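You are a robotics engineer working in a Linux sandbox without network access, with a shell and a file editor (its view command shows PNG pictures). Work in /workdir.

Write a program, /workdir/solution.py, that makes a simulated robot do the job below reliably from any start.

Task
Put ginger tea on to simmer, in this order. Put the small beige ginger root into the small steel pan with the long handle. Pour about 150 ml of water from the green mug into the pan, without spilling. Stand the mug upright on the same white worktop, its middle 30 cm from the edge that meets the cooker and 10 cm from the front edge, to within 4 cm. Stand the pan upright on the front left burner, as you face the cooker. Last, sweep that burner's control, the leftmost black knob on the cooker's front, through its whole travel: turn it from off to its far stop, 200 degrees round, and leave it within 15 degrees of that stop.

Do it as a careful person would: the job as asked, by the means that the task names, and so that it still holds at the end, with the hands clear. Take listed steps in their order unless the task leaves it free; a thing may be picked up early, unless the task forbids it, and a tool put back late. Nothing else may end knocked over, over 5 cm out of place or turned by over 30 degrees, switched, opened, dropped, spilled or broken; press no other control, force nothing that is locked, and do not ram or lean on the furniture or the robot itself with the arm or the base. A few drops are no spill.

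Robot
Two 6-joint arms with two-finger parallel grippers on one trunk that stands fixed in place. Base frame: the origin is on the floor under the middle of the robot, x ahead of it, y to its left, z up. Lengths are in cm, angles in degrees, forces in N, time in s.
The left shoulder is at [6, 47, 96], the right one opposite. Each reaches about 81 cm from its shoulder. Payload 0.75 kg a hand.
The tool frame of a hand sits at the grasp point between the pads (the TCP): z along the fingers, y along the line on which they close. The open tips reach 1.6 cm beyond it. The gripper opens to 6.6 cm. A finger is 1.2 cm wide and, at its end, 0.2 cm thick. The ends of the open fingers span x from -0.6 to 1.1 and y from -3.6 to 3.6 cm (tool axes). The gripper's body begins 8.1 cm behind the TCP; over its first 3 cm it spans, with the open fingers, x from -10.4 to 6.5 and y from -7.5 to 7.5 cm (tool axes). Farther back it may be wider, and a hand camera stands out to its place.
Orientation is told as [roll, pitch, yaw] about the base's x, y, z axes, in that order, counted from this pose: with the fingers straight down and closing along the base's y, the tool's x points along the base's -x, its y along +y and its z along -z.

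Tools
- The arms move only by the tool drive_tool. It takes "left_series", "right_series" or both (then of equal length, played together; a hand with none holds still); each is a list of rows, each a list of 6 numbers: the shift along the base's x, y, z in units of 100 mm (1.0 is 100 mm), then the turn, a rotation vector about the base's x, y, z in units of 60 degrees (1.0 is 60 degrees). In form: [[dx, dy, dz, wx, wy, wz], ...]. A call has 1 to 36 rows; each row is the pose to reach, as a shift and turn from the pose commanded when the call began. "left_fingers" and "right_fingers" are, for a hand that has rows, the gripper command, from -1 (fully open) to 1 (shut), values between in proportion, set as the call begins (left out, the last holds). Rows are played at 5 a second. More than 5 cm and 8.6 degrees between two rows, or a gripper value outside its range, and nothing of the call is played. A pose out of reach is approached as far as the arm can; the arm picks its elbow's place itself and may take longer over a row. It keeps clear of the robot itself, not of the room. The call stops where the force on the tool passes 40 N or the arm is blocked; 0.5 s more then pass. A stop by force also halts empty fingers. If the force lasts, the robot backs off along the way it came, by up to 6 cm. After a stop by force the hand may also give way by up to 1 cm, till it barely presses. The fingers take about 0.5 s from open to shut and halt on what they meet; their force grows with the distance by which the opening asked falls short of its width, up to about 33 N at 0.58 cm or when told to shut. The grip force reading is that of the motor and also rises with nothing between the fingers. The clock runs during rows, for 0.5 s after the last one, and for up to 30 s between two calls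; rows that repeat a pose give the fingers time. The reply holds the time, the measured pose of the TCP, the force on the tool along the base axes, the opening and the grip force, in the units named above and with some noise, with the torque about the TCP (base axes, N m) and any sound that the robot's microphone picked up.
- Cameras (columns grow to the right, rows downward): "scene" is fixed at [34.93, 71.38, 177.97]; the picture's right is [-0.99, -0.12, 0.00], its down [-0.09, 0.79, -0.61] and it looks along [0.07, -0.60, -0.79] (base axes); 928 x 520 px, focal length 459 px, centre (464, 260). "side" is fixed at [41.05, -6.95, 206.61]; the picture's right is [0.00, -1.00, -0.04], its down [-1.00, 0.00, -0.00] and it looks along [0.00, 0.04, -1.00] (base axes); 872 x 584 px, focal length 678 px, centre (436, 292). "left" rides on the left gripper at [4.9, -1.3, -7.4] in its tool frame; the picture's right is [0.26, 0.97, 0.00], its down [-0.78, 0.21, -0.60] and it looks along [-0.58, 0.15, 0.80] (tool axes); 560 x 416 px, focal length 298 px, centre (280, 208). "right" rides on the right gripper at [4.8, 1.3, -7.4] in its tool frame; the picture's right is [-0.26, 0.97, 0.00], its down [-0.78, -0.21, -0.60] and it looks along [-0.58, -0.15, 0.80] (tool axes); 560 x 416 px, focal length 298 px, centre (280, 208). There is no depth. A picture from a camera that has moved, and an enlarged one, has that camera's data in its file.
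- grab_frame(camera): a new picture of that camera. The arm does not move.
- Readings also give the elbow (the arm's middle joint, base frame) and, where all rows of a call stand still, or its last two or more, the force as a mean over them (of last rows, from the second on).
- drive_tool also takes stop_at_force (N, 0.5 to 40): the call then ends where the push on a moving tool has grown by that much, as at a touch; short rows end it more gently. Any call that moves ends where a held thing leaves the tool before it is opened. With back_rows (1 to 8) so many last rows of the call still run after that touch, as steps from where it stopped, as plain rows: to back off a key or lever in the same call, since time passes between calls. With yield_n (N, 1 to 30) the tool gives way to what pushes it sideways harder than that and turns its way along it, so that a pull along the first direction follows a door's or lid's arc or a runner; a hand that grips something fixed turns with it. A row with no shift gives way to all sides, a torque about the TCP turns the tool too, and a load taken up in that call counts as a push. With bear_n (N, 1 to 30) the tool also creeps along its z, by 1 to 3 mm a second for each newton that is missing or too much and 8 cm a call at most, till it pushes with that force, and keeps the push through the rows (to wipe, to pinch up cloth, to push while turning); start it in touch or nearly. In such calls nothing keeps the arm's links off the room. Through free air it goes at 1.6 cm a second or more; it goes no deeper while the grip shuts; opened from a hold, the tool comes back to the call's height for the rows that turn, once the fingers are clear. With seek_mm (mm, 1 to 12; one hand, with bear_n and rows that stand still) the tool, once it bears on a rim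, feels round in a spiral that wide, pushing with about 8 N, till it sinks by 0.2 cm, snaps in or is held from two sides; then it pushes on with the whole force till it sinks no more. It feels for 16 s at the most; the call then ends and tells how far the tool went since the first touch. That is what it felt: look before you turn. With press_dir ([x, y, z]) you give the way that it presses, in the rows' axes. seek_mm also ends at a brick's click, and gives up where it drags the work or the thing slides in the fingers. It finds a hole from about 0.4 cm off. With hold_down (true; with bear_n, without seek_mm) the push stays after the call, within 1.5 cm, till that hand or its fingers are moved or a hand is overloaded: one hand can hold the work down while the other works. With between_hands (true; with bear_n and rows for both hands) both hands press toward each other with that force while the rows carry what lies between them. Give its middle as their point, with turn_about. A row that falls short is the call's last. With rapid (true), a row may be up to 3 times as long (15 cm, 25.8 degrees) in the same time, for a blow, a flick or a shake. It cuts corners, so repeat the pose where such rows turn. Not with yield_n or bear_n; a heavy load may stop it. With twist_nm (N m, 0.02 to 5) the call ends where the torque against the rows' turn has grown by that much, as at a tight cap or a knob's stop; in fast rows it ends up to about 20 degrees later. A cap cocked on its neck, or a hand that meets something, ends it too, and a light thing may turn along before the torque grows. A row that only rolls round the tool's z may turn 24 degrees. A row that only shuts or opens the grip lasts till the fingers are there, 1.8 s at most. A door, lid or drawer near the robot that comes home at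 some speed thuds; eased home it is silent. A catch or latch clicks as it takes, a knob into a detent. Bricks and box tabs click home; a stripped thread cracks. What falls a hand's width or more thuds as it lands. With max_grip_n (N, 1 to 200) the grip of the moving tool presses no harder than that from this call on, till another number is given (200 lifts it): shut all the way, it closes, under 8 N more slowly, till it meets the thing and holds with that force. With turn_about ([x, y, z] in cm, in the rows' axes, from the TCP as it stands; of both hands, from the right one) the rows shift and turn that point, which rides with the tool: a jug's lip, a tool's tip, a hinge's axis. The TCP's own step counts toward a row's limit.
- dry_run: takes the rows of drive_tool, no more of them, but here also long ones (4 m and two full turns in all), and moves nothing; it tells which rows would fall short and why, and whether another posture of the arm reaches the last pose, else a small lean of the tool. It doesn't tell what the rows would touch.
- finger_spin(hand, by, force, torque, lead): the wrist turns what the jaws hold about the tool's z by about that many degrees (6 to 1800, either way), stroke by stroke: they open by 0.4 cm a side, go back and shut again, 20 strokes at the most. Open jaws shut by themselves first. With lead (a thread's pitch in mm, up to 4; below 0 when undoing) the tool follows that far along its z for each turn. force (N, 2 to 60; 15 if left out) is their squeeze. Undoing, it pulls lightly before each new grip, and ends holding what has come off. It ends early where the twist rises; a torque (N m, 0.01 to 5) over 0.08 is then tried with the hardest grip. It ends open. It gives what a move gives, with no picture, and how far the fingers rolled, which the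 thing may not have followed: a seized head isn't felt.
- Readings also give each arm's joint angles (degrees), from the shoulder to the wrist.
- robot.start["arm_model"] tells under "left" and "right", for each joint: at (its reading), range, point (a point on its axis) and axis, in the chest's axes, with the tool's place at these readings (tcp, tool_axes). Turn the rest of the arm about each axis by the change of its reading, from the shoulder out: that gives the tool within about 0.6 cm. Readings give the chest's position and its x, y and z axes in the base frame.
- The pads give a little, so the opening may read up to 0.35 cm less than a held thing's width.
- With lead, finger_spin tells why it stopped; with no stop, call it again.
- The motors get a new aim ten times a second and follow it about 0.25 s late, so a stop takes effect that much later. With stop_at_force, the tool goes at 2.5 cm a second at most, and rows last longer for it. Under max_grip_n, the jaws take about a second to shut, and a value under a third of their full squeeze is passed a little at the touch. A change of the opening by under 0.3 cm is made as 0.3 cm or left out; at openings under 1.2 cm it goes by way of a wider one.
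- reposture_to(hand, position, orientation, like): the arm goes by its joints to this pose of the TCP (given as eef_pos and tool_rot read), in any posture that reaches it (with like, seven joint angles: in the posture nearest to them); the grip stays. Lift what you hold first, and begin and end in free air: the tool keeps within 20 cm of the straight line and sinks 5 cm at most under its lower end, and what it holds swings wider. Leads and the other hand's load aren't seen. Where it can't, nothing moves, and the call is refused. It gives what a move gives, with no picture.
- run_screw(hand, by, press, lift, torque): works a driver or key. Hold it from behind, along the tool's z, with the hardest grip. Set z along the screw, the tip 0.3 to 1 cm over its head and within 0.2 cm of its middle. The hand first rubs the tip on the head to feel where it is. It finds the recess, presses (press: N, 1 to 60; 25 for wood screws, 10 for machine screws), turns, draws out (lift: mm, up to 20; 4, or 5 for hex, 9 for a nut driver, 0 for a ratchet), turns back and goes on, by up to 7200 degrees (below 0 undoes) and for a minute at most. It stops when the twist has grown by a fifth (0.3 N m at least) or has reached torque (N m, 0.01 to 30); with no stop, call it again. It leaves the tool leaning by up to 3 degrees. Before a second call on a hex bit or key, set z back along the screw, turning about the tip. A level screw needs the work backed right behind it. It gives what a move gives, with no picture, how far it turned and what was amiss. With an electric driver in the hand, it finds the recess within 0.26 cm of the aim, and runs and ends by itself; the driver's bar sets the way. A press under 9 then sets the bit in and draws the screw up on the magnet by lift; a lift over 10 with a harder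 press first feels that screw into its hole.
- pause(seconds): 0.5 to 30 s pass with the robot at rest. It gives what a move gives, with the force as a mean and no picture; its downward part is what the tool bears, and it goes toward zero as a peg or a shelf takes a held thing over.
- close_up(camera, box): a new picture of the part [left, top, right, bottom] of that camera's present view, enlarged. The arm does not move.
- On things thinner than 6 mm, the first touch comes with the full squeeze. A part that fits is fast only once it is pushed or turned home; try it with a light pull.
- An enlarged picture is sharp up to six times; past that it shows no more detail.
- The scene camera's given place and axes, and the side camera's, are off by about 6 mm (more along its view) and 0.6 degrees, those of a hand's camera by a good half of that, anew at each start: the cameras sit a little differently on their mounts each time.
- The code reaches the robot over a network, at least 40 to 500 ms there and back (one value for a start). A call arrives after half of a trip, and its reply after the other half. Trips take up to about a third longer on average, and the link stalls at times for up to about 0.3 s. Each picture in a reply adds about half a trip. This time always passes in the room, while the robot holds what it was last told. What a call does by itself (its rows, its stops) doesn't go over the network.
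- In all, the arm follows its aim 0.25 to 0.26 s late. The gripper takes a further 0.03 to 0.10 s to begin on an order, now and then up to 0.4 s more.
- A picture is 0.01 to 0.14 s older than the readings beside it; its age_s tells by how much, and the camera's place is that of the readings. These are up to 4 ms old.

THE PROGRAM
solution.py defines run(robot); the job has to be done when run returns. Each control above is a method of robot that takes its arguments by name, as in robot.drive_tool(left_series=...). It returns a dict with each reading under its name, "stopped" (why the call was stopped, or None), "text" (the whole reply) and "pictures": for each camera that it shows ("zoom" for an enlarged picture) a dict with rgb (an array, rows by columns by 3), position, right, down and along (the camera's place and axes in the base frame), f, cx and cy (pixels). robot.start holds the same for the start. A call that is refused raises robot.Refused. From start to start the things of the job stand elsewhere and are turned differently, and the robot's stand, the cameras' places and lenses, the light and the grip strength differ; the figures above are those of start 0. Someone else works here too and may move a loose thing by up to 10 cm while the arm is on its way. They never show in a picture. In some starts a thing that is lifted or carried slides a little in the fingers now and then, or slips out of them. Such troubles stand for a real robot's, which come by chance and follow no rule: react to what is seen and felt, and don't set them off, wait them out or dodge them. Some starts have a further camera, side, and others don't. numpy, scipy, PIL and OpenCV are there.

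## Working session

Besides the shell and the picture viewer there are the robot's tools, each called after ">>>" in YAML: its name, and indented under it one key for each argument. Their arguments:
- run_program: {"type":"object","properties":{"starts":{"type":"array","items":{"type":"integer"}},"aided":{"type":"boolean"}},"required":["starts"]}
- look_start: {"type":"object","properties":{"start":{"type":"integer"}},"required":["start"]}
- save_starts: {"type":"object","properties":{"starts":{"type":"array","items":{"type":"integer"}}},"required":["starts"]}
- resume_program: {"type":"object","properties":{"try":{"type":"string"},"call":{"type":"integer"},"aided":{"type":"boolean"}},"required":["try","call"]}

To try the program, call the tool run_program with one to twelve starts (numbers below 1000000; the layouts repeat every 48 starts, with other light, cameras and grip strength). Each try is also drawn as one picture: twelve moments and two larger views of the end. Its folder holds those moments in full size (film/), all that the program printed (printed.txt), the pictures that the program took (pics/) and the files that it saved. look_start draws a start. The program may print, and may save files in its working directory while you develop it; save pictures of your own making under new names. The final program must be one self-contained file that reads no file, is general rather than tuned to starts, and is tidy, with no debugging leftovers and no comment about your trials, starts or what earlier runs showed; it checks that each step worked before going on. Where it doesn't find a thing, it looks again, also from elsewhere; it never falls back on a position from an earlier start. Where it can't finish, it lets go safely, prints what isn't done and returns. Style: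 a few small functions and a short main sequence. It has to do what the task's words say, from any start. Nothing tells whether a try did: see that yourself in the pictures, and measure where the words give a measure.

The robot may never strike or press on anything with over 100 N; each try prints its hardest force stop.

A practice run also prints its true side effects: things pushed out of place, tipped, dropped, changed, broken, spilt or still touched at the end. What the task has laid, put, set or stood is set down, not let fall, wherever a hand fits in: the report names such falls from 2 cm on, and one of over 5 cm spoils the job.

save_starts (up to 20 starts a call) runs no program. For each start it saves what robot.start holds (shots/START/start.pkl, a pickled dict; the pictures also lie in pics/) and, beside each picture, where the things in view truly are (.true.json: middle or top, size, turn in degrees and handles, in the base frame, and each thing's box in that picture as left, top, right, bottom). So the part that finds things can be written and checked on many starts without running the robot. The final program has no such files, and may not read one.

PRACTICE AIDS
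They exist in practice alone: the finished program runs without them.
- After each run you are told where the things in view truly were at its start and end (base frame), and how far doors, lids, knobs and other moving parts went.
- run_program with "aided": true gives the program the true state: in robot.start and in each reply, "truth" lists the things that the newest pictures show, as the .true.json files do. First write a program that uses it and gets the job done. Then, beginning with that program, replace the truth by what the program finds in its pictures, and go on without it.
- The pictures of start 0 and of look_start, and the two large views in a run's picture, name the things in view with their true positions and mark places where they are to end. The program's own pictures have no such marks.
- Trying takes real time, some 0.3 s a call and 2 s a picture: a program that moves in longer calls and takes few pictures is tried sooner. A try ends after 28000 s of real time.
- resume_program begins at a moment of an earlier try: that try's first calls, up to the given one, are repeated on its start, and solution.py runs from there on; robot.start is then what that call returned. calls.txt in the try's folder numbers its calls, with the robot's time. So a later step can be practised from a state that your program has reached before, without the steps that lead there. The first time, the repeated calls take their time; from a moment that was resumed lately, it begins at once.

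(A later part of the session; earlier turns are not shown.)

```bash
cd /workdir; cat src/a_geom.py src/b_view.py src/c_models.py
```

```text
"""Ginger tea: ginger into the pan, water from the mug, mug aside, pan on the burner, knob round.

Lengths are in cm, angles in degrees, places in the robot's base frame.
"""
import copy
from collections import namedtuple
from itertools import chain, product

import cv2
import numpy as np
from scipy import ndimage
from scipy.spatial import ConvexHull, cKDTree
from scipy.spatial.transform import Rotation

X, Y, Z = np.eye(3)
FINGERS_DOWN = np.diag([-1.0, 1.0, -1.0])

SHOULDERS = {"left": np.array([6.0, 47.0, 96.0]), "right": np.array([6.0, -47.0, 96.0])}
UPPER_ARM, FOREARM, HAND_LENGTH, ELBOW_OFFSET = 30.6, 30.0, 20.0, 11.25
FULL_STRETCH = 58.5
CAMERA_PLACE = np.array([4.9, 0, -7.4])
JOINT_RANGE = np.array([(-175, 175), (-104, 70), (0, 0), (2, 178), (-175, 175), (-105, 126), (-175, 175)])

WORKTOP_Z, GRATE_Z, CLEAR_Z = 91.4, 94.6, 108.0
MUG_RADIUS, MUG_BORE, MUG_HEIGHT, MUG_DEPTH, EAR_COURSE = 3.87, 3.5, 9.5, 8.9, 162
HOOKED_AXES = Rotation.from_rotvec([62, -95, -72], degrees=True).as_matrix()
PAN_RADIUS, PAN_HEIGHT, HANDLE_COURSE = 6.8, 6.9, -125
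DIAL_RADIUS, KNOB_TRAVEL = 3.1, 200


# ---------------------------------------------------------------- geometry

def norm(v):
    return np.linalg.norm(v, axis=-1)


def unit(v):
    v = np.asarray(v, float)
    return v / norm(v)[..., None]


def heading(angle):
    """Level unit vector(s) at this angle from the base's x axis."""
    a = np.radians(angle)
    return np.stack([np.cos(a), np.sin(a), np.zeros_like(a)], -1)


def bearing(v):
    return np.degrees(np.arctan2(v[1], v[0]))


def wrap(angle):
    return (angle + 180) % 360 - 180


def turn(vector):
    """Rotation matrix of a rotation vector."""
    return Rotation.from_rotvec(vector, degrees=True).as_matrix()


def turn_of(matrix):
    return Rotation.from_matrix(matrix).as_rotvec(degrees=True)


def angle_between(a, b):
    return np.degrees(np.arccos(np.clip(unit(a) @ unit(b), -1, 1)))


def swing_between(a, b):
    """The shortest rotation vector that turns one direction into another."""
    axis = np.cross(a, b)
    return axis / max(norm(axis), 1e-9) * angle_between(a, b)


def tool_axes(along, closing):
    z = unit(along)
    y = unit(closing - z * (closing @ z))
    return np.column_stack([np.cross(y, z), y, z])


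def aim(course, dip):
    """Tool axes that point along a course, dipped below level, the jaws closing level."""
    d = np.radians(dip)
    return tool_axes(heading(course) * np.cos(d) - Z * np.sin(d), heading(course + 90))


# ---------------------------------------------------------------- pictures

def sample(image, pixels):
    return ndimage.map_coordinates(image, [pixels[..., 1] - 0.5, pixels[..., 0] - 0.5], order=1, mode="nearest")


class View:
    """A picture with its camera; `hidden` marks the pixels that the hand's own fingers cover."""

    def __init__(self, picture):
        self.rgb = np.asarray(picture["rgb"], np.float32)
        self.eye = np.array(picture["position"], float)
        self.axes = np.array([picture[k] for k in ("right", "down", "along")], float)
        self.f, self.centre = picture["f"], np.array([picture["cx"], picture["cy"]], float)
        self.size = np.array(self.rgb.shape[1::-1])
        self.hidden = np.zeros(self.rgb.shape[:2], np.uint8)
        self.maps = {}

    def project(self, points):
        c = (points - self.eye) @ self.axes.T
        return self.centre + self.f * c[..., :2] / np.maximum(c[..., 2:], 0.05)

    def rays(self, pixels):
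        return unit((pixels - self.centre) / self.f @ self.axes[:2] + self.axes[2])

    def scale(self, points):
        """Pixels to the cm at these points."""
        return self.f / np.maximum((points - self.eye) @ self.axes[2], 1.0)

    def box(self, place, radius):
        """A part of the picture, of the picture's shape, that holds this much round a place."""
        half = np.minimum(radius * self.scale(place) * self.size / self.size[1], self.size / 2)
        middle = np.clip(self.project(place), half, self.size - half)
        return np.r_[middle - half, middle + half].round().astype(int).tolist()

    def shows(self, pixels):
        inside = np.all((pixels > 1) & (pixels < self.size - 1), -1)
        u, v = np.moveaxis(np.clip(pixels, 0, self.size - 1).astype(int), -1, 0)
        return inside & (self.hidden[v, u] == 0)

    def read(self, quality, pixels):
        """How green, dark, ... the picture is at these pixels, for the light that falls there."""
        if quality not in self.maps:
            light = cv2.blur(self.rgb.mean(2), (61, 61)) + 25
            self.maps[quality] = QUALITIES[quality](*np.moveaxis(cv2.GaussianBlur(self.rgb, (0, 0), 0.7), -1, 0)) / light
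        return sample(self.maps[quality], pixels)

    def without_cooker(self, corner):
        """The same view with all to the right of the worktop hidden."""
        view = copy.copy(self)
        rays = self.rays(np.dstack(np.meshgrid(*(np.arange(n) + 0.5 for n in self.size))))
        beside = self.eye[1] + rays[..., 1] * (corner[2] - self.eye[2]) / np.minimum(rays[..., 2], -1e-3)
        view.hidden = self.hidden | (beside < corner[1] + 0.8)
        return view

    def hide(self, points):
        outline = self.project(points).clip(-5000, 5000).astype(np.int32)
        cv2.fillConvexPoly(self.hidden, cv2.convexHull(outline), 1)

    def hide_fingers(self, tcp, axes, opening):
        ribs = [(1.8, -0.8, 0.8, -0.15, 0.45), (-3.5, -3.5, 2.3, 0.2, 2.7), (-5.5, -4.6, 3.1, 0.4, 3.1),
                (-7.0, -4.6, 3.0, 0.5, 3.1)]
        for side in (-1, 1):
            corners = np.array([(x, side * (opening / 2 + y), z)
                                for z, *box in ribs for x in box[:2] for y in box[2:]])
            self.hide(tcp + corners @ axes.T)
        smooth = cv2.medianBlur(self.rgb.astype(np.uint8), 5).astype(float)
        grey = (smooth.max(2) < 150) & (np.ptp(smooth, axis=2) < 12 + 0.33 * smooth.max(2))
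        self.hidden = cv2.dilate(cv2.dilate(self.hidden, np.ones((9, 9))) & grey, np.ones((9, 9)))

    def rotate(self, rotation, pivot):
        self.eye = pivot + rotation @ (self.eye - pivot)
        self.axes = self.axes @ rotation.T


QUALITIES = {
    "green": lambda r, g, b: 3 * np.maximum(g - r, -0.1 * g),
    "dark": lambda r, g, b: -0.45 * (r + g + b),
    "tan": lambda r, g, b: 2.5 * np.minimum(0.8 * r - b, 4 * (g - 0.5 * r)),
    "pale": lambda r, g, b: 3 * r,
    "white": lambda r, g, b: 1.3 * np.minimum(np.minimum(r, g), b),
}


def squaring_turn(view, doubt):
    """The rotation that makes the room's straight edges in a view run along the base axes."""
    grey = np.sqrt(view.rgb.mean(2) * 255).astype(np.uint8)
    found = cv2.createLineSegmentDetector().detect(grey)[0]
    if found is None:
        return np.eye(3)
    ends = found.reshape(-1, 2, 2) + 0.5
    length = norm(ends[:, 1] - ends[:, 0])
    keep = (length > 12) & view.shows(ends.mean(1))
    if keep.sum() < 5:
        return np.eye(3)
    rays, length = view.rays(ends[keep]), length[keep]
    normals = unit(np.cross(rays[:, 0], rays[:, 1]))
    noise = np.hypot(0.5 / length, 0.004)[:, None] * np.sqrt(1 - unit(rays.sum(1)) ** 2).clip(0.2)
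    doubt = np.radians(doubt)
    steps = np.linspace(-2.4, 2.4, 15) * doubt
    tries = np.stack(np.meshgrid(steps, steps, steps), -1).reshape(-1, 3)
    misses = (normals + np.cross(tries[:, None], normals)) / (noise + 0.17 * doubt)
    votes = np.exp(-0.5 * (misses ** 2).min(2)) @ np.minimum(length, 80)
    best = Rotation.from_rotvec(tries[np.argmax(votes * np.exp(-0.02 * (norm(tries) / doubt) ** 2))])
    each = np.arange(len(normals))
    for width in (4, 3, 3, 2, 1.5, 1.5, 1.5):
        n = best.apply(normals)
        axis = np.abs(n / noise).argmin(1)
        miss = (n / noise)[each, axis]
        slope = np.cross(n, np.eye(3)[axis]) / noise[each, axis, None]
        weighted = slope.T / (1 + (miss / width) ** 2) ** 2
        step = np.linalg.solve(weighted @ slope + np.eye(3) / doubt ** 2,
                               weighted @ miss + best.as_rotvec() / doubt ** 2)
        best = Rotation.from_rotvec(-step) * best
    return best.as_matrix()


# ---------------------------------------------------------------- fitting outlines to pictures
# A pose is [x, y, z, yaw, lean about x, lean about y]. A model takes the camera's place in the
# thing's own frame and gives the edges seen from there.

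Edge = namedtuple("Edge", "points inward seen quality")


def axes_of(pose):
    return turn([pose[4], pose[5], 0]) @ turn(Z * pose[3])


def pose_of(place, axes):
    lean = swing_between(Z, axes[:, 2])
    return np.r_[place, bearing(turn(-lean) @ axes[:, 0]), lean[:2]]


def curve_edge(points, inward, eye, quality, seen=True):
    """An edge along a curve; the quality is higher on the side that `inward` points to."""
    across = unit(np.cross(np.gradient(points, axis=0), points - eye))
    across *= np.where((across * inward).sum(1) < 0, -1, 1)[:, None]
    return Edge(points, across, np.broadcast_to(seen, len(points)), quality)


def bar_edges(spine, half_width, half_depth, eye, quality):
    """Both sides of a bar of oval section whose spine lies in the x-z plane."""
    along = unit(np.gradient(spine, axis=0))
    across = unit(np.cross(along, spine - eye))
    reach = np.hypot(half_width * across[:, 1], half_depth * (across * np.cross(along, Y)).sum(1))
    return [Edge(spine + s * reach[:, None] * across, -s * across, np.ones(len(spine), bool), quality)
            for s in (1, -1)]


def hull_edge(points, eye, quality):
    """The outline of a convex body."""
    sight = aim(bearing(points.mean(0) - eye), angle_between(Z, points.mean(0) - eye) - 90)
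    local = (points - eye) @ sight
    flat = local[:, :2] / np.maximum(local[:, 2:], 0.5)
    corners = ConvexHull(flat).vertices
    corners = np.r_[corners, corners[0]]
    length = np.r_[0, np.cumsum(norm(np.diff(flat[corners], axis=0)))]
    at = np.linspace(0, length[-1], 48, endpoint=False)
    outline = np.column_stack([np.interp(at, length, column) for column in points[corners].T])
    return curve_edge(outline, points.mean(0) - outline, eye, quality)


def resample(table, count):
    table = np.array(table, float)
    at = np.linspace(0, len(table) - 1, count)
    return np.column_stack([np.interp(at, np.arange(len(table)), column) for column in table.T])


def placed_edges(view, model, pose):
    axes = axes_of(pose)
    return [Edge(pose[:3] + e.points @ axes.T, e.inward @ axes.T, e.seen, e.quality)
            for e in model((view.eye - pose[:3]) @ axes)]


def contrast(view, model, pose, shifts, margin):
    """For each shift of the pose, how plainly the picture shows the model's outline (at most 1)."""
    total, count, expected = 0, 0, 0
    for edge in placed_edges(view, model, pose):
        points, step = edge.points[edge.seen] + shifts[:, None], margin * edge.inward[edge.seen]
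        inner, outer = view.project(points + step), view.project(points - step)
        rise = view.read(edge.quality.strip("~"), inner) - view.read(edge.quality.strip("~"), outer)
        rise = 0.5 * np.tanh(np.abs(rise) * 3) if "~" in edge.quality else np.tanh(rise * 1.5)
        shown = view.shows(inner) & view.shows(outer)
        total, count, expected = total + (rise * shown).sum(1), count + shown.sum(1), expected + len(edge.seen)
    return total / np.maximum(0.5 * (count + expected), 1)


def grid(reach, step):
    """Shifts of up to `reach` along x, y and z."""
    lines = [np.arange(-int(r / s), int(r / s) + 1) * s for r, s in zip(reach, np.broadcast_to(step, 3))]
    return np.stack(np.meshgrid(*lines), -1).reshape(-1, 3)


def candidates(view, model, pose, shifts, yaws, margin, count):
    """The best few, well apart, of all these shifts and turns of a pose."""
    poses = [pose + np.r_[0, 0, 0, yaw, 0, 0] for yaw in yaws]
    scores = np.array([contrast(view, model, p, shifts, margin) for p in poses])
    found = []
    for _ in range(count):
        i, j = np.unravel_index(scores.argmax(), scores.shape)
        found.append(poses[i] + np.r_[shifts[j], 0, 0, 0])
        scores[:, norm(shifts - shifts[j]) < 1.5] = -1
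    return found


def search(view, model, pose, shifts, yaws, margin):
    return candidates(view, model, pose, shifts, yaws, margin, 1)[0]


def edge_offsets(view, edge, reach):
    """How far inward of each point of an edge the picture has a step, and how clear that is."""
    offsets = np.linspace(-1.5, 1.5, 31) * reach
    pixels = view.project(edge.points[:, None] + offsets[:, None] * edge.inward[:, None])
    profile = view.read(edge.quality.strip("~"), pixels)
    width = np.clip(1.0 / np.median(view.scale(edge.points)) / (0.1 * reach), 1.2, 4)
    rise = ndimage.gaussian_filter1d(profile, width, order=1, mode="nearest") * width * 2.5
    rise = np.abs(rise) if "~" in edge.quality else rise
    peak = (rise * np.exp(-0.5 * (offsets / reach) ** 2))[:, 2:-2].argmax(1) + 2
    before, at, after = (rise[np.arange(len(peak)), peak + k] for k in (-1, 0, 1))
    exact = peak + np.clip(0.5 * (after - before) / np.maximum(2 * at - before - after, 1e-6), -1, 1)
    clear = np.clip((at - 0.05) / 0.15, 0, 1)
    return (exact - 15) * 0.1 * reach, clear, edge.seen & view.shows(pixels[:, 10:21]).all(1)


def fit(views, model, pose, doubt, reach=0.8):
    """Settles a pose on the edges in the views. Gives it with the share of the outline that agrees."""
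    start, doubt = np.array(pose, float), np.array(doubt, float)
    pose, free = start.copy(), np.flatnonzero(doubt)
    for reach in reach * np.array([1, 1, 0.7, 0.5, 0.35, 0.25, 0.25]):
        slopes, misses, weights, counted, seen = [], [], [], [], 0
        spins = np.radians([turn_of(axes_of(pose + 0.01 * step) @ axes_of(pose).T) * 100 for step in np.eye(6)[3:]])
        for view in views:
            for edge in placed_edges(view, model, pose):
                near = max(reach, 2 / np.median(view.scale(edge.points)))
                miss, clear, shown = edge_offsets(view, edge, near)
                slopes.append(np.c_[edge.inward, np.cross(edge.points - pose[:3], edge.inward) @ spins.T][:, free])
                misses.append(miss)
                weights.append(clear * shown / (1 + (2 * miss / near) ** 2) ** 2)
                counted.append(shown)
                seen += edge.seen.sum()
        slope, miss, weight = np.vstack(slopes), np.concatenate(misses), np.concatenate(weights)
        weighted, prior = slope.T * weight / 0.15 ** 2, 1 / doubt[free] ** 2
        pose[free] += np.linalg.solve(weighted @ slope + np.diag(prior),
                                      weighted @ miss - prior * (pose - start)[free])
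    return pose, weight.sum() / max(np.concatenate(counted).sum(), 0.5 * seen)


def best_fit(view, model, poses, doubt, reach):
    return max((fit([view], model, pose, doubt, reach) for pose in poses), key=lambda found: found[1])


# ---------------------------------------------------------------- the things' shapes

MUG_EAR = resample([(4.3, 0, 7.7), (5.3, 0, 8.05), (6.3, 0, 7.75), (6.95, 0, 6.8), (7.15, 0, 5.5),
                    (6.75, 0, 4.1), (6.0, 0, 3.0), (5.2, 0, 2.3), (4.3, 0, 1.95)], 17)
PAN_GRIP = resample([(9.4, 0, 5.5, 1.2), (11, 0, 5.95, 1.15), (13, 0, 6.5, 1.33), (15, 0, 7.1, 1.48),
                     (17, 0, 7.65, 1.52), (19, 0, 8.2, 1.5), (20.3, 0, 8.55, 1.4)], 22)
PAN_GRIP_SKIN = np.vstack([[x, 0, z] + heading(np.arange(0, 360, 15)) @ [wide * Y, wide * (0.7 * Z - 0.2 * X), 0 * X]
                           for x, _, z, wide in [*PAN_GRIP[::3], (21.2, 0, 8.8, 0.95), (21.7, 0, 8.95, 0.3)]])


def before_cylinder(points, eye, radius, height):
    """Which points have an upright cylinder on their line of sight, before or behind them."""
    ray = points - eye
    nearest = -(ray[:, :2] @ eye[:2]) / (ray[:, :2] ** 2).sum(1)
    rise = np.where(np.abs(ray[:, 2]) < 1e-6, 1e-6, ray[:, 2])
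    ends = np.sort(np.column_stack([-eye[2] / rise, (height - eye[2]) / rise]), 1)
    t = np.clip(nearest, ends[:, 0], ends[:, 1])
    return norm(eye[:2] + t[:, None] * ray[:, :2]) < radius


def mug_body(eye):
    facing = bearing(eye)
    half = np.degrees(np.arccos(MUG_RADIUS / max(norm(eye[:2]), MUG_RADIUS + 0.1)))
    heights = np.linspace(1, MUG_HEIGHT - 0.5, 14)[:, None] * Z
    edges = [curve_edge(MUG_RADIUS * heading(a) + heights, -heading(a), eye, "green")
             for a in (facing - half, facing + half)]
    front = heading(facing + np.linspace(-0.9, 0.9, 20) * half)
    around = heading(facing + np.linspace(-180, 180, 36, endpoint=False))
    if eye[2] > -2.5:
        foot = curve_edge(3.32 * front + 0.55 * Z, Z, eye, "green")
        edges.append(foot._replace(points=foot.points - 0.55 * foot.inward))
    else:
        edges.append(curve_edge(3.35 * around, around, eye, "green"))
    if eye[2] > MUG_HEIGHT + 1.5:
        edges.append(curve_edge(3.75 * around + MUG_HEIGHT * Z, around, eye, "green"))
    else:
        edges.append(curve_edge(3.85 * front + (MUG_HEIGHT - 0.05) * Z, -Z, eye, "green"))
    return edges


def mug_ear(eye):
    return [e._replace(seen=~before_cylinder(e.points, eye, MUG_RADIUS + 0.2, MUG_HEIGHT))
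            for e in bar_edges(MUG_EAR, 0.75, 0.45, eye, "green")]


def mug_model(eye):
    return mug_body(eye) + mug_ear(eye)


def pan_handle(eye):
    edges = bar_edges(PAN_GRIP[:, :3], PAN_GRIP[:, 3], 1.05, eye, "dark")
    arc = np.radians(np.linspace(20, 160, 6))
    root = np.column_stack([9.1 - 0.25 * np.sin(arc), 1.1 * np.cos(arc), 5.4 + 0.9 * np.sin(arc)])
    return edges + [curve_edge(root, X, eye, "dark")]


def pan_handle_end_on(eye):
    return [hull_edge(PAN_GRIP_SKIN, eye, "dark")]


def pan_bowl(eye, spout=0.0):
    angles = np.linspace(-180, 180, 48, endpoint=False)
    spout = spout * np.exp(-((angles + 90) / 17) ** 2)
    rim = (PAN_RADIUS + spout)[:, None] * heading(angles) + PAN_HEIGHT * Z
    far = heading(bearing(eye) + 180 + np.linspace(-70, 70, 16))
    floor = 6.1 * far + 0.5 * Z
    at_rim = floor + (eye - floor) * (PAN_HEIGHT - 0.5) / max(eye[2] - 0.5, 0.1)
    return [curve_edge(rim, -heading(angles), eye, "~dark"),
            curve_edge(floor, Z, eye, "~dark", norm(at_rim[:, :2]) < 6)]


def pan_model(eye):
    return pan_handle(eye) + pan_bowl(eye, spout=0.85)


def ginger_model(eye):
    around = heading(np.linspace(0, 360, 28, endpoint=False))
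    radii, centre = np.array([3.2, 1.35, 1.05]), 1.05 * Z
    towards = unit((eye - centre) / radii)
    side = unit(np.cross(towards, X + 0.01 * Y))
    ring = around[:, :1] * side + around[:, 1:2] * np.cross(towards, side)
    return [curve_edge(centre + ring * radii, -ring * radii, eye, "tan")]


def burner_model(eye):
    """The part of a burner's pale ring that its cap doesn't hide."""
    around = heading(bearing(eye) + np.linspace(-120, 120, 42))
    return [curve_edge(5.6 * around, -around, eye, "pale")]


def corner_model(eye):
    """The worktop's corner between its front edge and the cooker."""
    run = np.linspace(1, 32, 32)[:, None]
    slab = 2.9 * Z * (eye[0] < 0)
    return [curve_edge(run * X + 0.4 * Y, Y, eye, "white"), curve_edge(run * Y - slab, X + Z * (eye[0] < 0), eye, "white")]


def dial_model(eye):
    """The dial plate of a cooker knob; z is the knob's axis, x is up. Its foot is lost against a dark gap."""
    around = heading(np.linspace(-140, 140, 41))
    return [curve_edge(DIAL_RADIUS * around + 0.2 * Z, -around, eye, "dark")]


def mark_model(eye):
    """The yellow mark on a knob's bar."""
    line = np.linspace(0.6, 1.6, 12)[:, None] * X + 2.9 * Z
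    return [curve_edge(line + 0.14 * s * Y, -s * Y, eye, "tan") for s in (1, -1)]


# ---------------------------------------------------------------- keeping clear

def block(xs, ys, zs):
    lines = [np.linspace(low, high, int((high - low) / 1.2) + 2) for low, high in (xs, ys, zs)]
    return np.stack(np.meshgrid(*lines), -1).reshape(-1, 3)


def tube(radius, low, high):
    return np.vstack([radius * heading(np.arange(0, 360, 50 / radius)) + z * Z for z in np.arange(high, low - 0.1, -0.95)])


def hand_cloud(opening):
    """Points on the gripper, in its tool frame."""
    finger = np.vstack([block((-wide, wide + 0.2), (opening / 2, opening / 2 + thick), (z, z))
                        for z, wide, thick in resample([(1.6, 0.6, 0.2), (-2.4, 2, 1.8), (-6.4, 3, 2.7)], 9)])
    return np.vstack([finger, finger * [1, -1, 1], block((-3, 3), (-7.7, 7.7), (-11, -7.2)),
                      block((4, 6.5), (-2.4, 2.4), (-9.3, -6.8)), block((-10.4, -3), (-2.5, 2.5), (-14, -9)),
                      block((-3, 3), (-2.5, 2.5), (-20, -11))])


GINGER_CLOUD = np.vstack([block((-3.3, 3.3), (-0.7, 0.7), (0.7, 1.6)), block((-2, 2), (-1.4, 1.4), (0, 2.2))])
MUG_CLOUD = np.vstack([tube(MUG_RADIUS, 0, MUG_HEIGHT), *(MUG_EAR + [0.5, y, 0] for y in (-0.8, 0.8))])
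PAN_CLOUD = np.vstack([tube(PAN_RADIUS, 0, PAN_HEIGHT), block((-1, 1), (-7.6, -7.6), (PAN_HEIGHT, PAN_HEIGHT)),
                       block((7, 9), (-1, 1), (6.2, 6.2)), *(PAN_GRIP[:, :3] + [0, y, 1] for y in (-1.2, 0, 1.2))])


def placed(cloud, pose):
    return pose[:3] + cloud @ axes_of(pose).T


def clearance(cloud, obstacles):
    """The least distance, counted up to 2 cm, from a cloud of points to a tree of obstacles."""
    return min(obstacles.query(cloud, distance_upper_bound=2)[0].min(), 2)
```

```bash
cd /workdir; cat src/d_arm.py
```

```text
# ---------------------------------------------------------------- the arms

class Setback(Exception):
    """A step has gone wrong and has to be begun again."""


def postures(side, place, axes):
    """Both sets of joint angles (wrist bent either way) that reach a pose; none if it is too far."""
    mirror = -1 if side == "left" else 1
    span = span_of(side, place, axes)
    reach = norm(span)
    if not 9 < reach < UPPER_ARM + FOREARM - 0.3:
        return []
    lift, fold = (np.degrees(np.arccos((a * a + reach * reach - b * b) / (2 * a * reach)))
                  for a, b in ((UPPER_ARM, FOREARM), (FOREARM, UPPER_ARM)))
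    waist, lean = bearing(span), angle_between(Z, span)
    at_wrist = (turn(Z * waist) @ turn(Y * (lean + fold))).T @ axes
    bend = angle_between(Z, at_wrist[:, 2])
    first = bearing(at_wrist[:, 2])
    last = bearing((turn(Z * first) @ turn(Y * bend)).T @ at_wrist[:, 0])
    return [np.array([mirror * waist, lean - lift - ELBOW_OFFSET, 0, lift + fold + ELBOW_OFFSET,
                      mirror * wrap(first + flip), sign * bend, mirror * wrap(last + flip)])
            for flip, sign in ((0, 1), (180, -1))]


def leeway(joints):
    """Degrees that the joint nearest to its stop has left."""
    return np.delete(np.minimum(joints - JOINT_RANGE[:, 0], JOINT_RANGE[:, 1] - joints), 2).min()


def wrist_ease(joints):
    return np.minimum(joints - JOINT_RANGE[:, 0], JOINT_RANGE[:, 1] - joints)[4:].min()


def span_of(side, place, axes):
    """From the shoulder to the wrist."""
    return place - HAND_LENGTH * axes[:, 2] - SHOULDERS[side]


def in_reach(side, place, axes):
    return (norm(span_of(side, place, axes)) < FULL_STRETCH - 0.2
            and any(leeway(joints) > 5 for joints in postures(side, place, axes)))


def drawn_in(side, place, axes):
    """The place itself or, if it is too far, the nearest one on its level that the arm stretches to."""
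    span = span_of(side, place, axes)
    excess = norm(span[:2]) - np.sqrt(max(FULL_STRETCH ** 2 - span[2] ** 2, 0))
    return place - max(excess, 0) * heading(bearing(span))


def first_in_reach(side, poses):
    for pose in poses:
        if in_reach(side, *pose):
            return pose
    raise Setback(f"the {side} arm can't reach")


def between(start, end, step, swing):
    """Poses from one to another, the last included, at most `step` and `swing` apart."""
    rotation = turn_of(end[1] @ start[1].T)
    count = int(np.ceil(max(norm(end[0] - start[0]) / step, norm(rotation) / swing, 1)))
    return [(start[0] + share * (end[0] - start[0]), turn(share * rotation) @ start[1])
            for share in np.arange(1, count + 1) / count]


class Hand:
    """An arm with its gripper and camera. `skew` is what the tool is truly turned beyond its reading."""

    def __init__(self, robot, side, readings):
        self.robot, self.side, self.readings = robot, side, readings
        self.skew = np.eye(3)
        self.load = self.hold = self.taken_at = None

    def call(self, control, **arguments):
        reply = getattr(self.robot, control)(**arguments)
        self.readings.update(reply)
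        return reply

    def reading(self, name):
        return np.array(self.readings[f"{self.side}_{name}"], float)

    @property
    def place(self):
        return self.reading("eef_pos")

    @property
    def read_axes(self):
        return Rotation.from_euler("xyz", self.reading("tool_rot"), degrees=True).as_matrix() @ FINGERS_DOWN

    @property
    def axes(self):
        return self.read_axes @ self.skew

    @property
    def opening(self):
        return float(self.reading("grip_width"))

    def note_hold(self, pose):
        """Remembers how the thing at this pose sits in the hand."""
        self.hold = self.axes.T @ (pose[:3] - self.place), self.axes.T @ axes_of(pose)

    def held_pose(self, slip=np.eye(3)):
        return pose_of(self.place + self.axes @ slip @ self.hold[0], self.axes @ slip @ self.hold[1])

    def bringing(self, place, axes):
        """The tool's pose that has the held thing at this place, with these axes."""
        tool = axes @ self.hold[1].T
        return place - tool @ self.hold[0], tool

    def play(self, poses, **options):
        """Plays poses as rows, from where the tool is. Tells whether they all ran."""
        place, axes = self.place, self.axes
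        for first in range(0, len(poses), 36):
            part = poses[first:first + 36]
            rows = [np.r_[(p - place) / 10, turn_of(a @ axes.T) / 60].tolist() for p, a in part]
            if self.call("drive_tool", **{f"{self.side}_series": rows}, **options)["stopped"]:
                print('STOP', self.readings['stopped'][:75])  #dbg
                self.check_load()
                return False
            if norm(turn_of(part[-1][1] @ self.axes.T)) > 6: print('SHORT', self.reading('joint angles').round())  #dbg
            place, axes = part[-1]
        self.check_load()
        return True

    def move(self, place, axes=None, speed=12.0, within=4.0, **options):
        """Goes straight to a pose and makes up for sag till it is `within` so many cm of it."""
        axes = self.axes if axes is None else axes
        goal = drawn_in(self.side, place, axes), axes
        stops = 0
        for _ in range(4):
            poses = between((self.place, self.axes), goal, speed / 5, min(0.6 * speed, 8))
            stopped = not self.play(poses + poses[-1:], **options)
            miss = max(norm(goal[0] - self.place), norm(turn_of(goal[1] @ self.axes.T)) / 4)
            if miss < within or stopped and "stop_at_force" in options:
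                return
            stops += stopped
            if stops > 1:
                raise Setback(f"the {self.side} arm is blocked")

    def swing_to(self, place, axes):
        """Goes through free air by the joints, into the posture that is farthest from their stops."""
        place = drawn_in(self.side, place, axes @ self.skew.T)
        like = max(postures(self.side, place, axes @ self.skew.T), key=wrist_ease)
        orientation = Rotation.from_matrix(axes @ self.skew.T @ FINGERS_DOWN).as_euler("xyz", degrees=True)
        return not self.call("reposture_to", hand=self.side, position=place.tolist(), orientation=orientation.tolist(),
                             like=like.tolist())["stopped"]

    def travel(self, place, axes):
        """Rises clear of the things on the worktop, crosses over, and comes down to a pose."""
        if self.place[2] < CLEAR_Z - 1:
            self.move(np.r_[self.place[:2], CLEAR_Z])
        self.swing_to(np.r_[place[:2], max(place[2], CLEAR_Z)], axes)
        self.move(place, axes, within=0.6)

    def park(self):
        place = SHOULDERS[self.side] + [22, 0, 20]
        if norm(self.place - place) > 4:
            self.travel(place, FINGERS_DOWN)

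    def hover(self, target, distance, dip, aside=0.12):
        """Has the camera look at a place past the fingers, as steeply as the arm can, up to `dip`."""
        course = bearing(target - SHOULDERS[self.side])
        ahead = distance * np.array([-0.11, aside if self.side == "left" else -aside, 1])
        self.travel(*first_in_reach(self.side, [(target - aim(course, d) @ ahead, aim(course, d))
                                                for d in range(dip, 25, -3)]))

    def overlook(self, target, distance):
        """Has the camera, rolled above the fingers, look down between them at a place beyond the arm's reach."""
        course = bearing(target - SHOULDERS[self.side])

        def pose(dip):
            sight = aim(course, dip)[:, 2]
            axes = turn(130 * sight) @ aim(course, dip + 22)
            return target - distance * sight - axes @ CAMERA_PLACE, axes
        self.travel(*first_in_reach(self.side, map(pose, range(48, 10, -3))))

    def touch(self, direction, force, rows):
        """Creeps on until the tool bears lightly on something. Gives how far it went."""
        place = self.place
        self.play([(place, self.axes)] * rows, bear_n=force, press_dir=unit(direction).tolist())
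        return (self.place - place) @ unit(direction)

    def fingers(self, opening, rows=3, **options):
        command = float(np.clip(1 - opening / 3.3, -1, 1))
        self.play([(self.place, self.axes)] * rows, **{f"{self.side}_fingers": command}, **options)
        return self.opening

    def check_load(self):
        if self.load and self.opening < self.load.least_width:
            name, self.load = self.load.name, None
            raise Setback(f"the {name} isn't between the fingers")

    def grasp(self, thing, pose, force):
        """Shuts the fingers on the thing that stands at this pose."""
        self.fingers(0, rows=8, max_grip_n=force)
        self.note_hold(pose)
        self.load, self.taken_at = thing, (self.place, self.axes)
        self.check_load()

    def set_down(self, place, axes):
        """Carries the load over a pose of the tool and lowers it till it stands."""
        self.move(np.r_[place[:2], max(self.place[2], place[2] + 6)], axes, speed=8, within=1.5)
        self.move(place + 6 * Z, axes, speed=6, within=0.5)
        self.move(place + 1.5 * Z, axes, speed=2.5, within=0.6, stop_at_force=35)
        print('over', self.place - place, self.reading('wrist_force'))  #dbg
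        self.move(place - 0.3 * Z, axes, speed=2, stop_at_force=35)
        print('further', self.place - place, self.reading('wrist_force'))  #dbg

    def withdraw(self):
        """Puts a load back where it was taken, draws the open fingers back, and parks."""
        if self.load:
            place, axes = self.taken_at
            self.move(np.r_[self.place[:2], max(self.place[2] + 3, place[2] + 7)], axes, speed=6)
            self.set_down(place, axes)
        if self.place[2] < CLEAR_Z:
            self.let_go(-8 * self.axes[:, 2])
        elif self.opening < 6:
            self.fingers(6.6)
        self.park()

    def let_go(self, away):
        """Opens as far as the load needs, draws back, and opens fully."""
        load, self.load = self.load, None
        self.fingers(max(load.free_width if load else 2.3, self.opening + 0.5), rows=4)
        self.move(self.place + away, speed=6)
        self.fingers(6.6)

    def close_up(self, view, place, radius):
        """An enlarged picture of what lies round a place in the view just taken."""
        zoomed = View(self.call("close_up", camera=self.side, box=view.box(place, radius))["pictures"]["zoom"])
        zoomed.hide_fingers(self.place, self.read_axes, self.opening)
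        zoomed.rotate(self.axes @ self.read_axes.T, self.place)
        return zoomed

    def look(self, level=True):
        """A picture of the hand's camera, set square by the room's edges."""
        view = View(self.call("grab_frame", camera=self.side)["pictures"][self.side])
        view.hide_fingers(self.place, self.read_axes, self.opening)
        if level:
            self.skew = self.read_axes.T @ squaring_turn(view, 3.0) @ self.read_axes
        view.rotate(self.axes @ self.read_axes.T, self.place)
        return view

    def hide_load(self, view):
        if self.load:
            view.hide(placed(1.08 * self.load.cloud, self.held_pose()))
        return view
```

```bash
cd /workdir; cat src/e_find.py src/f_kitchen.py src/g_ginger.py src/i_pan.py
```

```text
# ---------------------------------------------------------------- finding things

# `body` is the part of `model` that is sought first, turned by each of `yaws`, to within `margin`.
Thing = namedtuple("Thing", "name body model cloud yaws margin sure least_width free_width")
MUG = Thing("mug", mug_body, mug_model, MUG_CLOUD, [0], 0.7, 0.33, 0.35, 2.3)
PAN = Thing("pan", pan_bowl, pan_model, PAN_CLOUD, [0], 0.3, 0.42, 1.0, 6.6)
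BOWL = PAN._replace(model=pan_bowl, sure=0.38)
GINGER = Thing("ginger", ginger_model, ginger_model, GINGER_CLOUD, range(0, 180, 15), 0.6, 0.45, 1.0, 4.2)


def find(view, thing, near, shifts, height_doubt):
    """The pose of a thing that stands at one of these shifts from a pose, or None."""
    spots = candidates(view, thing.body, np.r_[near[:4], 0, 0], shifts, thing.yaws, thing.margin, 6)
    if thing.model is not thing.body:
        around = grid((1.8 * thing.margin,) * 2 + (0,), 0.6 * thing.margin + 0.1)
        spots = [search(view, thing.model, spot, around, range(0, 360, 5), 0.38) for spot in spots]
    pose, score = best_fit(view, thing.model, spots, [2, 2, height_doubt, 15 * (thing is not BOWL), 0, 0], 0.6)
    pose[3] = wrap(pose[3])
    LOG.append((thing.name, pose, score))  #dbg
    return pose if score > thing.sure * (0.75 if height_doubt else 1) else None


def find_corner(view):
    pose = search(view, corner_model, np.r_[38, -5, WORKTOP_Z, 0, 0, 0], grid((20, 35, 0), 0.7), [0], 0.8)
    pose, score = fit([view], corner_model, pose, [2, 2, 0, 0, 0, 0])
    LOG.append(('corner', pose, score))  #dbg
    return pose[:3] if score > 0.3 else None
LOG = []  #dbg


class Kitchen:
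    """The hands, the fixed cameras, where the things were last seen, and the worktop's corner at the cooker."""

    def __init__(self, robot):
        readings = dict(robot.start)
        self.left, self.right = Hand(robot, "left", readings), Hand(robot, "right", readings)
        self.cameras = [name for name in ("scene", "side") if name in robot.start["pictures"]]
        self.corner = self.burner = None
        self.poses = {}
        self.water_to_keep = None

    def fixed_views(self, place, radius):
        """Each fixed camera's enlarged picture of what lies round a place."""
        for camera in self.cameras:
            whole = View(self.left.call("grab_frame", camera=camera)["pictures"][camera])
            view = View(self.left.call("close_up", camera=camera, box=whole.box(place, radius))["pictures"]["zoom"])
            view.rotate(squaring_turn(whole, 0.5), view.eye)
            yield view

    def hand_views(self, places):
        """Pictures from the left hand, which looks at each of these places in turn."""
        for place in places:
            self.left.hover(place, 26, 75)
            yield self.left.look()

    def find(self, view, thing, near, reach, height_doubt=0.0):
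        """The pose of a thing within reach (x, y) of a pose, or None. On the dark cooker, the pan's handle is lost."""
        shifts = grid((*reach, 0), 1.15 * thing.margin)
        if near[1] < self.corner[1] - 5:
            return find(view, BOWL, near, shifts, height_doubt)
        x, y, _ = (near[:3] + shifts - self.corner).T
        shifts = shifts[(x > 0) & (y > 0) & (x < (37 if thing.name == "pan" else 27))]
        return find(view.without_cooker(self.corner) if thing is PAN else view, thing, near, shifts, height_doubt)

    def survey(self):
        for hand in (self.left, self.right):
            hand.park()
        ahead = np.array([48.0, 8, WORKTOP_Z])
        for view in chain(self.fixed_views(ahead, 50), self.hand_views([ahead - 15 * Y, ahead])):
            self.corner = find_corner(view)
            if self.corner is not None:
                return self.locate(GINGER, MUG, PAN)
        raise Setback("the worktop's corner wasn't found")

    def locate(self, *things):
        """Seeks things all over the worktop, from one viewpoint after another."""
        for hand in (self.left, self.right):
            hand.park()
        middle = np.r_[self.corner + [18, 22, 0], 0]
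        spots = [self.corner + [x, y, 0] for x, y in ((12, 20), (22, 12), (12, 35))]
        for view in chain(self.fixed_views(middle[:3], 30), self.hand_views(spots)):
            found = {thing.name: self.find(view, thing, middle, (18, 22)) for thing in things}
            print('locate', [(n, p[:4], round(float(s), 2)) for n, p, s in LOG[-len(things):]])  #dbg
            self.poses.update({name: pose for name, pose in found.items() if pose is not None})
            things = [thing for thing in things if found[thing.name] is None]
            if not things:
                return
        raise Setback(f"the {things[0].name} wasn't found")

    def inspect(self, hand, thing, go_and_look):
        """Takes a near look at a thing, following it if it has been moved. Gives its pose and the view."""
        for _ in range(5):
            expected = self.poses[thing.name]
            view = go_and_look(expected)
            seen = self.find(view, thing, expected, (11, 11), 1.0)
            print('inspect', LOG[-1][0], LOG[-1][1][:4], round(LOG[-1][2], 2), turn_of(hand.skew))  #dbg
            if seen is None and hand.load:
                break
            if seen is None:
                self.locate(PAN if thing is BOWL else thing)
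            elif norm(seen[:2] - expected[:2]) > 3:
                self.poses[thing.name] = np.r_[seen[:2], expected[2], seen[3:]]
            else:
                self.poses[thing.name] = seen
                return seen, view
        raise Setback(f"the {thing.name} doesn't show from near by")

    def look_down(self, hand, thing, spot, distance, dip, aside=0.12):
        """Inspects a thing from above, aiming at a spot given in its own frame."""
        def go_and_look(pose):
            hand.hover(placed(spot, pose), distance, dip, aside)
            return hand.hide_load(hand.look())
        return self.inspect(hand, thing, go_and_look)

    def overlook_pan(self):
        def go_and_look(pose):
            self.right.overlook(pose[:3] + 12 * Z, 34)
            return self.right.look()
        self.inspect(self.right, PAN, go_and_look)

    def obstacles(self, *things):
        return cKDTree(np.vstack([placed(thing.cloud, self.poses[thing.name]) for thing in things]))


# ---------------------------------------------------------------- the ginger

def ginger_grip(ginger, axes):
    """The tool's place with the fingertips beside the root, a little past its middle, just short of the worktop."""
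    tips = ginger[:3] + 1.4 * heading(bearing(-axes[:, 0])) + (0.45 + 2.3 * abs(axes[2, 1]) - 0.6 * axes[2, 0]) * Z
    return tips - 1.6 * axes[:, 2] * [0.5, 0.5, 1]


def ginger_approach(side, ginger, obstacles):
    """Tool axes that come at the root steeply and lengthwise, as far as reach and its neighbours allow."""
    toward = bearing(ginger[:3] - SHOULDERS[side])
    along = toward + (ginger[3] - toward + 90) % 180 - 90
    cloud = hand_cloud(4.8)
    options = []
    for askew, dip, bank in product(range(-24, 25, 8), range(45, 95, 7), (-12, 0, 12)):
        axes = turn(heading(along + askew) * bank) @ aim(along + askew, dip)
        way = [ginger_grip(ginger, axes) - back * axes[:, 2] for back in (0, 4, 8)]
        if in_reach(side, way[0], axes):
            room = min(clearance(place + cloud @ axes.T, obstacles) for place in way)
            options.append((room - (askew / 30) ** 2 - abs(bank) / 40 - abs(dip - 78) / 80, axes))
    if not options:
        raise Setback("the ginger is out of reach")
    return max(options, key=lambda option: option[0])[1]


def take_ginger(kitchen):
    hand = kitchen.left
    ginger, _ = kitchen.look_down(hand, GINGER, Z, 12, 80)
    axes = ginger_approach(hand.side, ginger, kitchen.obstacles(MUG, PAN))
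    hand.move(ginger_grip(ginger, axes) - 10 * axes[:, 2], axes)
    hand.move(ginger_grip(ginger, axes) - 4 * axes[:, 2], axes, within=0.4)
    view = hand.look()
    ginger = search(view, ginger_model, ginger, grid((2, 2, 0), 0.3), [0], 0.4)
    ginger, score = fit([view], ginger_model, ginger, [2, 2, 1, 10, 0, 0], 0.6)
    print('near', ginger[:4], round(score, 2), turn_of(hand.skew))  #dbg
    if score < 0.35:
        raise Setback("the ginger isn't before the fingers")
    place = ginger_grip(ginger, axes)
    hand.move(place + 1.5 * Z, axes, speed=5, within=0.35, left_fingers=-0.45)
    hand.move(place, axes, speed=3, within=0.35)
    print('at ginger', hand.place - place, hand.reading('wrist_force'))  #dbg
    hand.grasp(GINGER, ginger, 20)
    print('gripped', hand.place - place, hand.opening)  #dbg
    if hand.opening > 3.3:
        hand.let_go(5 * Z)
        raise Setback("the fingers have caught more than the ginger")
    del kitchen.poses["ginger"]
    hand.move(hand.place - 6 * axes[:, 2], speed=6)


def release_pose(hand, pan):
    """The tool's lowest pose over the pan's middle: the hand's camera stays above the rim, the root above the floor."""
    course = bearing(pan[:3] - SHOULDERS[hand.side])
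    root = hand.hold[0] + GINGER_CLOUD @ hand.hold[1].T

    def lowest(dip):
        axes = aim(course, dip)
        return pan[:3] + max(PAN_HEIGHT + 0.2 - CAMERA_PLACE @ axes[2], 0.3 - (root @ axes[2]).min()) * Z, axes
    return first_in_reach(hand.side, map(lowest, range(68, 30, -1)))


def ginger_in_pan(kitchen):
    """Whether a patch much yellower than the steel shows in the pan's opening."""
    pan, view = kitchen.look_down(kitchen.left, BOWL, 3 * Z, 21, 70)
    opening = np.zeros_like(view.hidden)
    cv2.fillConvexPoly(opening, view.project(placed(tube(6.3, PAN_HEIGHT, PAN_HEIGHT), pan)).astype(np.int32), 1)
    red, _, blue = cv2.GaussianBlur(view.rgb, (0, 0), 1)[(opening > 0) & (view.hidden == 0)].T
    yellow = (red - blue) / (red + 10)
    print('ginger area', (yellow > np.median(yellow) + 0.28).sum() / view.scale(pan[:3]) ** 2)  #dbg
    return (yellow > np.median(yellow) + 0.28).sum() > 3 * view.scale(pan[:3]) ** 2


def put_ginger(kitchen):
    hand = kitchen.left
    if "ginger" not in kitchen.poses:
        if ginger_in_pan(kitchen):
            return
        kitchen.locate(GINGER)
    take_ginger(kitchen)
    pan, _ = kitchen.look_down(hand, BOWL, 4 * Z, 19, 70, aside=0.75)
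    place, axes = release_pose(hand, pan)
    hand.move(np.r_[place[:2], pan[2] + 14], axes, within=0.6)
    hand.move(place + 2.5 * Z, axes, speed=6, within=0.4)
    hand.move(place, axes, speed=3)
    print('release', place - pan[:3], hand.place - place, 'dip', round(angle_between(Z, axes[:, 2]) - 90))  #dbg
    hand.let_go(12 * Z)
    if not ginger_in_pan(kitchen):
        raise Setback("the ginger doesn't show in the pan")


# ---------------------------------------------------------------- the pan

def find_burner(kitchen):
    """The middle of the burner nearest to the worktop's corner, level with its grate."""
    hand, near = kitchen.right, np.r_[kitchen.corner + [15, -17, 0.2], 0, 0, 0]
    for distance, dip in ((24, 85), (17, 70), (30, 75)):
        hand.hover(near[:3] - 2 * X, distance, dip)
        view = hand.look()
        ring = search(view, burner_model, near, grid((8, 8, 0), 0.25), [0], 0.35)
        print('burner', ring[:3] - kitchen.corner, contrast(view, burner_model, ring, np.zeros((1, 3)), 0.35), turn_of(hand.skew))  #dbg
        if contrast(view, burner_model, ring, np.zeros((1, 3)), 0.35)[0] > 0.55:
            return np.r_[ring[:2], GRATE_Z]
    raise Setback("the burner wasn't found")


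def pan_grip(pan, dip, back=0.0, above=0.0, roll=90):
    """One finger lies along the top of the handle and one under it, so that the pan can't swing down."""
    place = pan[:3] + (15.5 + back) * heading(pan[3]) + (7.3 + 0.24 * back + above) * Z
    return place, aim(pan[3] + 180, dip) @ turn(Z * roll)


def take_pan(kitchen):
    """The hand dips more than the handle slopes, so that its body clears the cooker's grate."""
    hand = kitchen.right

    def go_and_look(pan):
        hand.travel(*first_in_reach(hand.side, (pan_grip(pan, dip, 8.5, 7, roll=0) for dip in (50, 45, 40, 35, 30))))
        return hand.look()

    pan, _ = kitchen.inspect(hand, PAN, go_and_look)
    hand.move(*pan_grip(pan, 32, 11, 3), speed=14)
    hand.move(*pan_grip(pan, 27, 9), speed=6, within=0.4)
    show(hand, 'near')  #dbg
    view = hand.look()
    seen = search(view, pan_handle_end_on, pan, grid((1.8, 1.8, 1.5), 0.3), [0], 0.2)
    seen, score = fit([view], pan_handle_end_on, seen, [0.5, 0.5, 0.5, 0, 0, 0], 0.4)
    print('handle', seen[:3] - pan[:3], round(score, 2), turn_of(hand.skew))  #dbg
    if score < 0.2:
        raise Setback("the pan's handle isn't before the fingers")
    for back in (8, 2):
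        hand.move(*pan_grip(seen, 27, back), speed=5, within=0.4)
    hand.move(*pan_grip(seen, 27), speed=3)
    print('at handle', hand.place - pan_grip(seen, 27)[0], hand.reading('wrist_force'))  #dbg
    hand.grasp(PAN, seen, 200)
    show(hand, 'grip'); print(true_tilt(hand, PAN))  #dbg


def lift_pan(hand):
    """A stretched arm can't lift the pan, so it slides it nearer first."""
    back = -heading(bearing(hand.axes[:, 2]))
    too_far = norm(span_of(hand.side, hand.place, hand.axes)) - 50.5
    if too_far > 0:
        hand.move(hand.place + too_far * back + Z, speed=4)
        hand.taken_at = hand.place, hand.axes
    hand.move(hand.place + 6 * Z + 1.5 * back, speed=5, within=8)
    hand.move(hand.place + 10 * Z + 3 * back, turn(np.cross(Z, back) * 12) @ hand.axes, speed=6, within=3)
    show(hand, 'lifted'); print(true_tilt(hand, PAN))  #dbg


def stand_pan(kitchen):
    """The pan hangs a little nose down from the fingers; it comes level again as it is lowered."""
    hand, goal = kitchen.right, np.r_[kitchen.burner, HANDLE_COURSE, 0, 0]
    place, axes = pan_grip(goal, 15)
    hand.set_down(place + 0.4 * Z, axes)
    print('down', true_tilt(hand, PAN))  #dbg
    kitchen.poses["pan"] = goal
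    hand.let_go(-10 * hand.axes[:, 2])


def pan_on_burner(kitchen):
    if kitchen.poses["pan"][1] > kitchen.corner[1]:
        return False
    pan, _ = kitchen.look_down(kitchen.right, BOWL, 0 * Z, 24, 85)
    print('off burner', pan[:3] - kitchen.burner)  #dbg
    return norm(pan[:2] - kitchen.burner[:2]) < 2.5


def put_pan(kitchen):
    if kitchen.burner is None:
        kitchen.burner = find_burner(kitchen)
    for _ in range(3):
        if pan_on_burner(kitchen):
            return
        take_pan(kitchen)
        lift_pan(kitchen.right)
        stand_pan(kitchen)
    raise Setback("the pan doesn't stand on the burner's middle")
```

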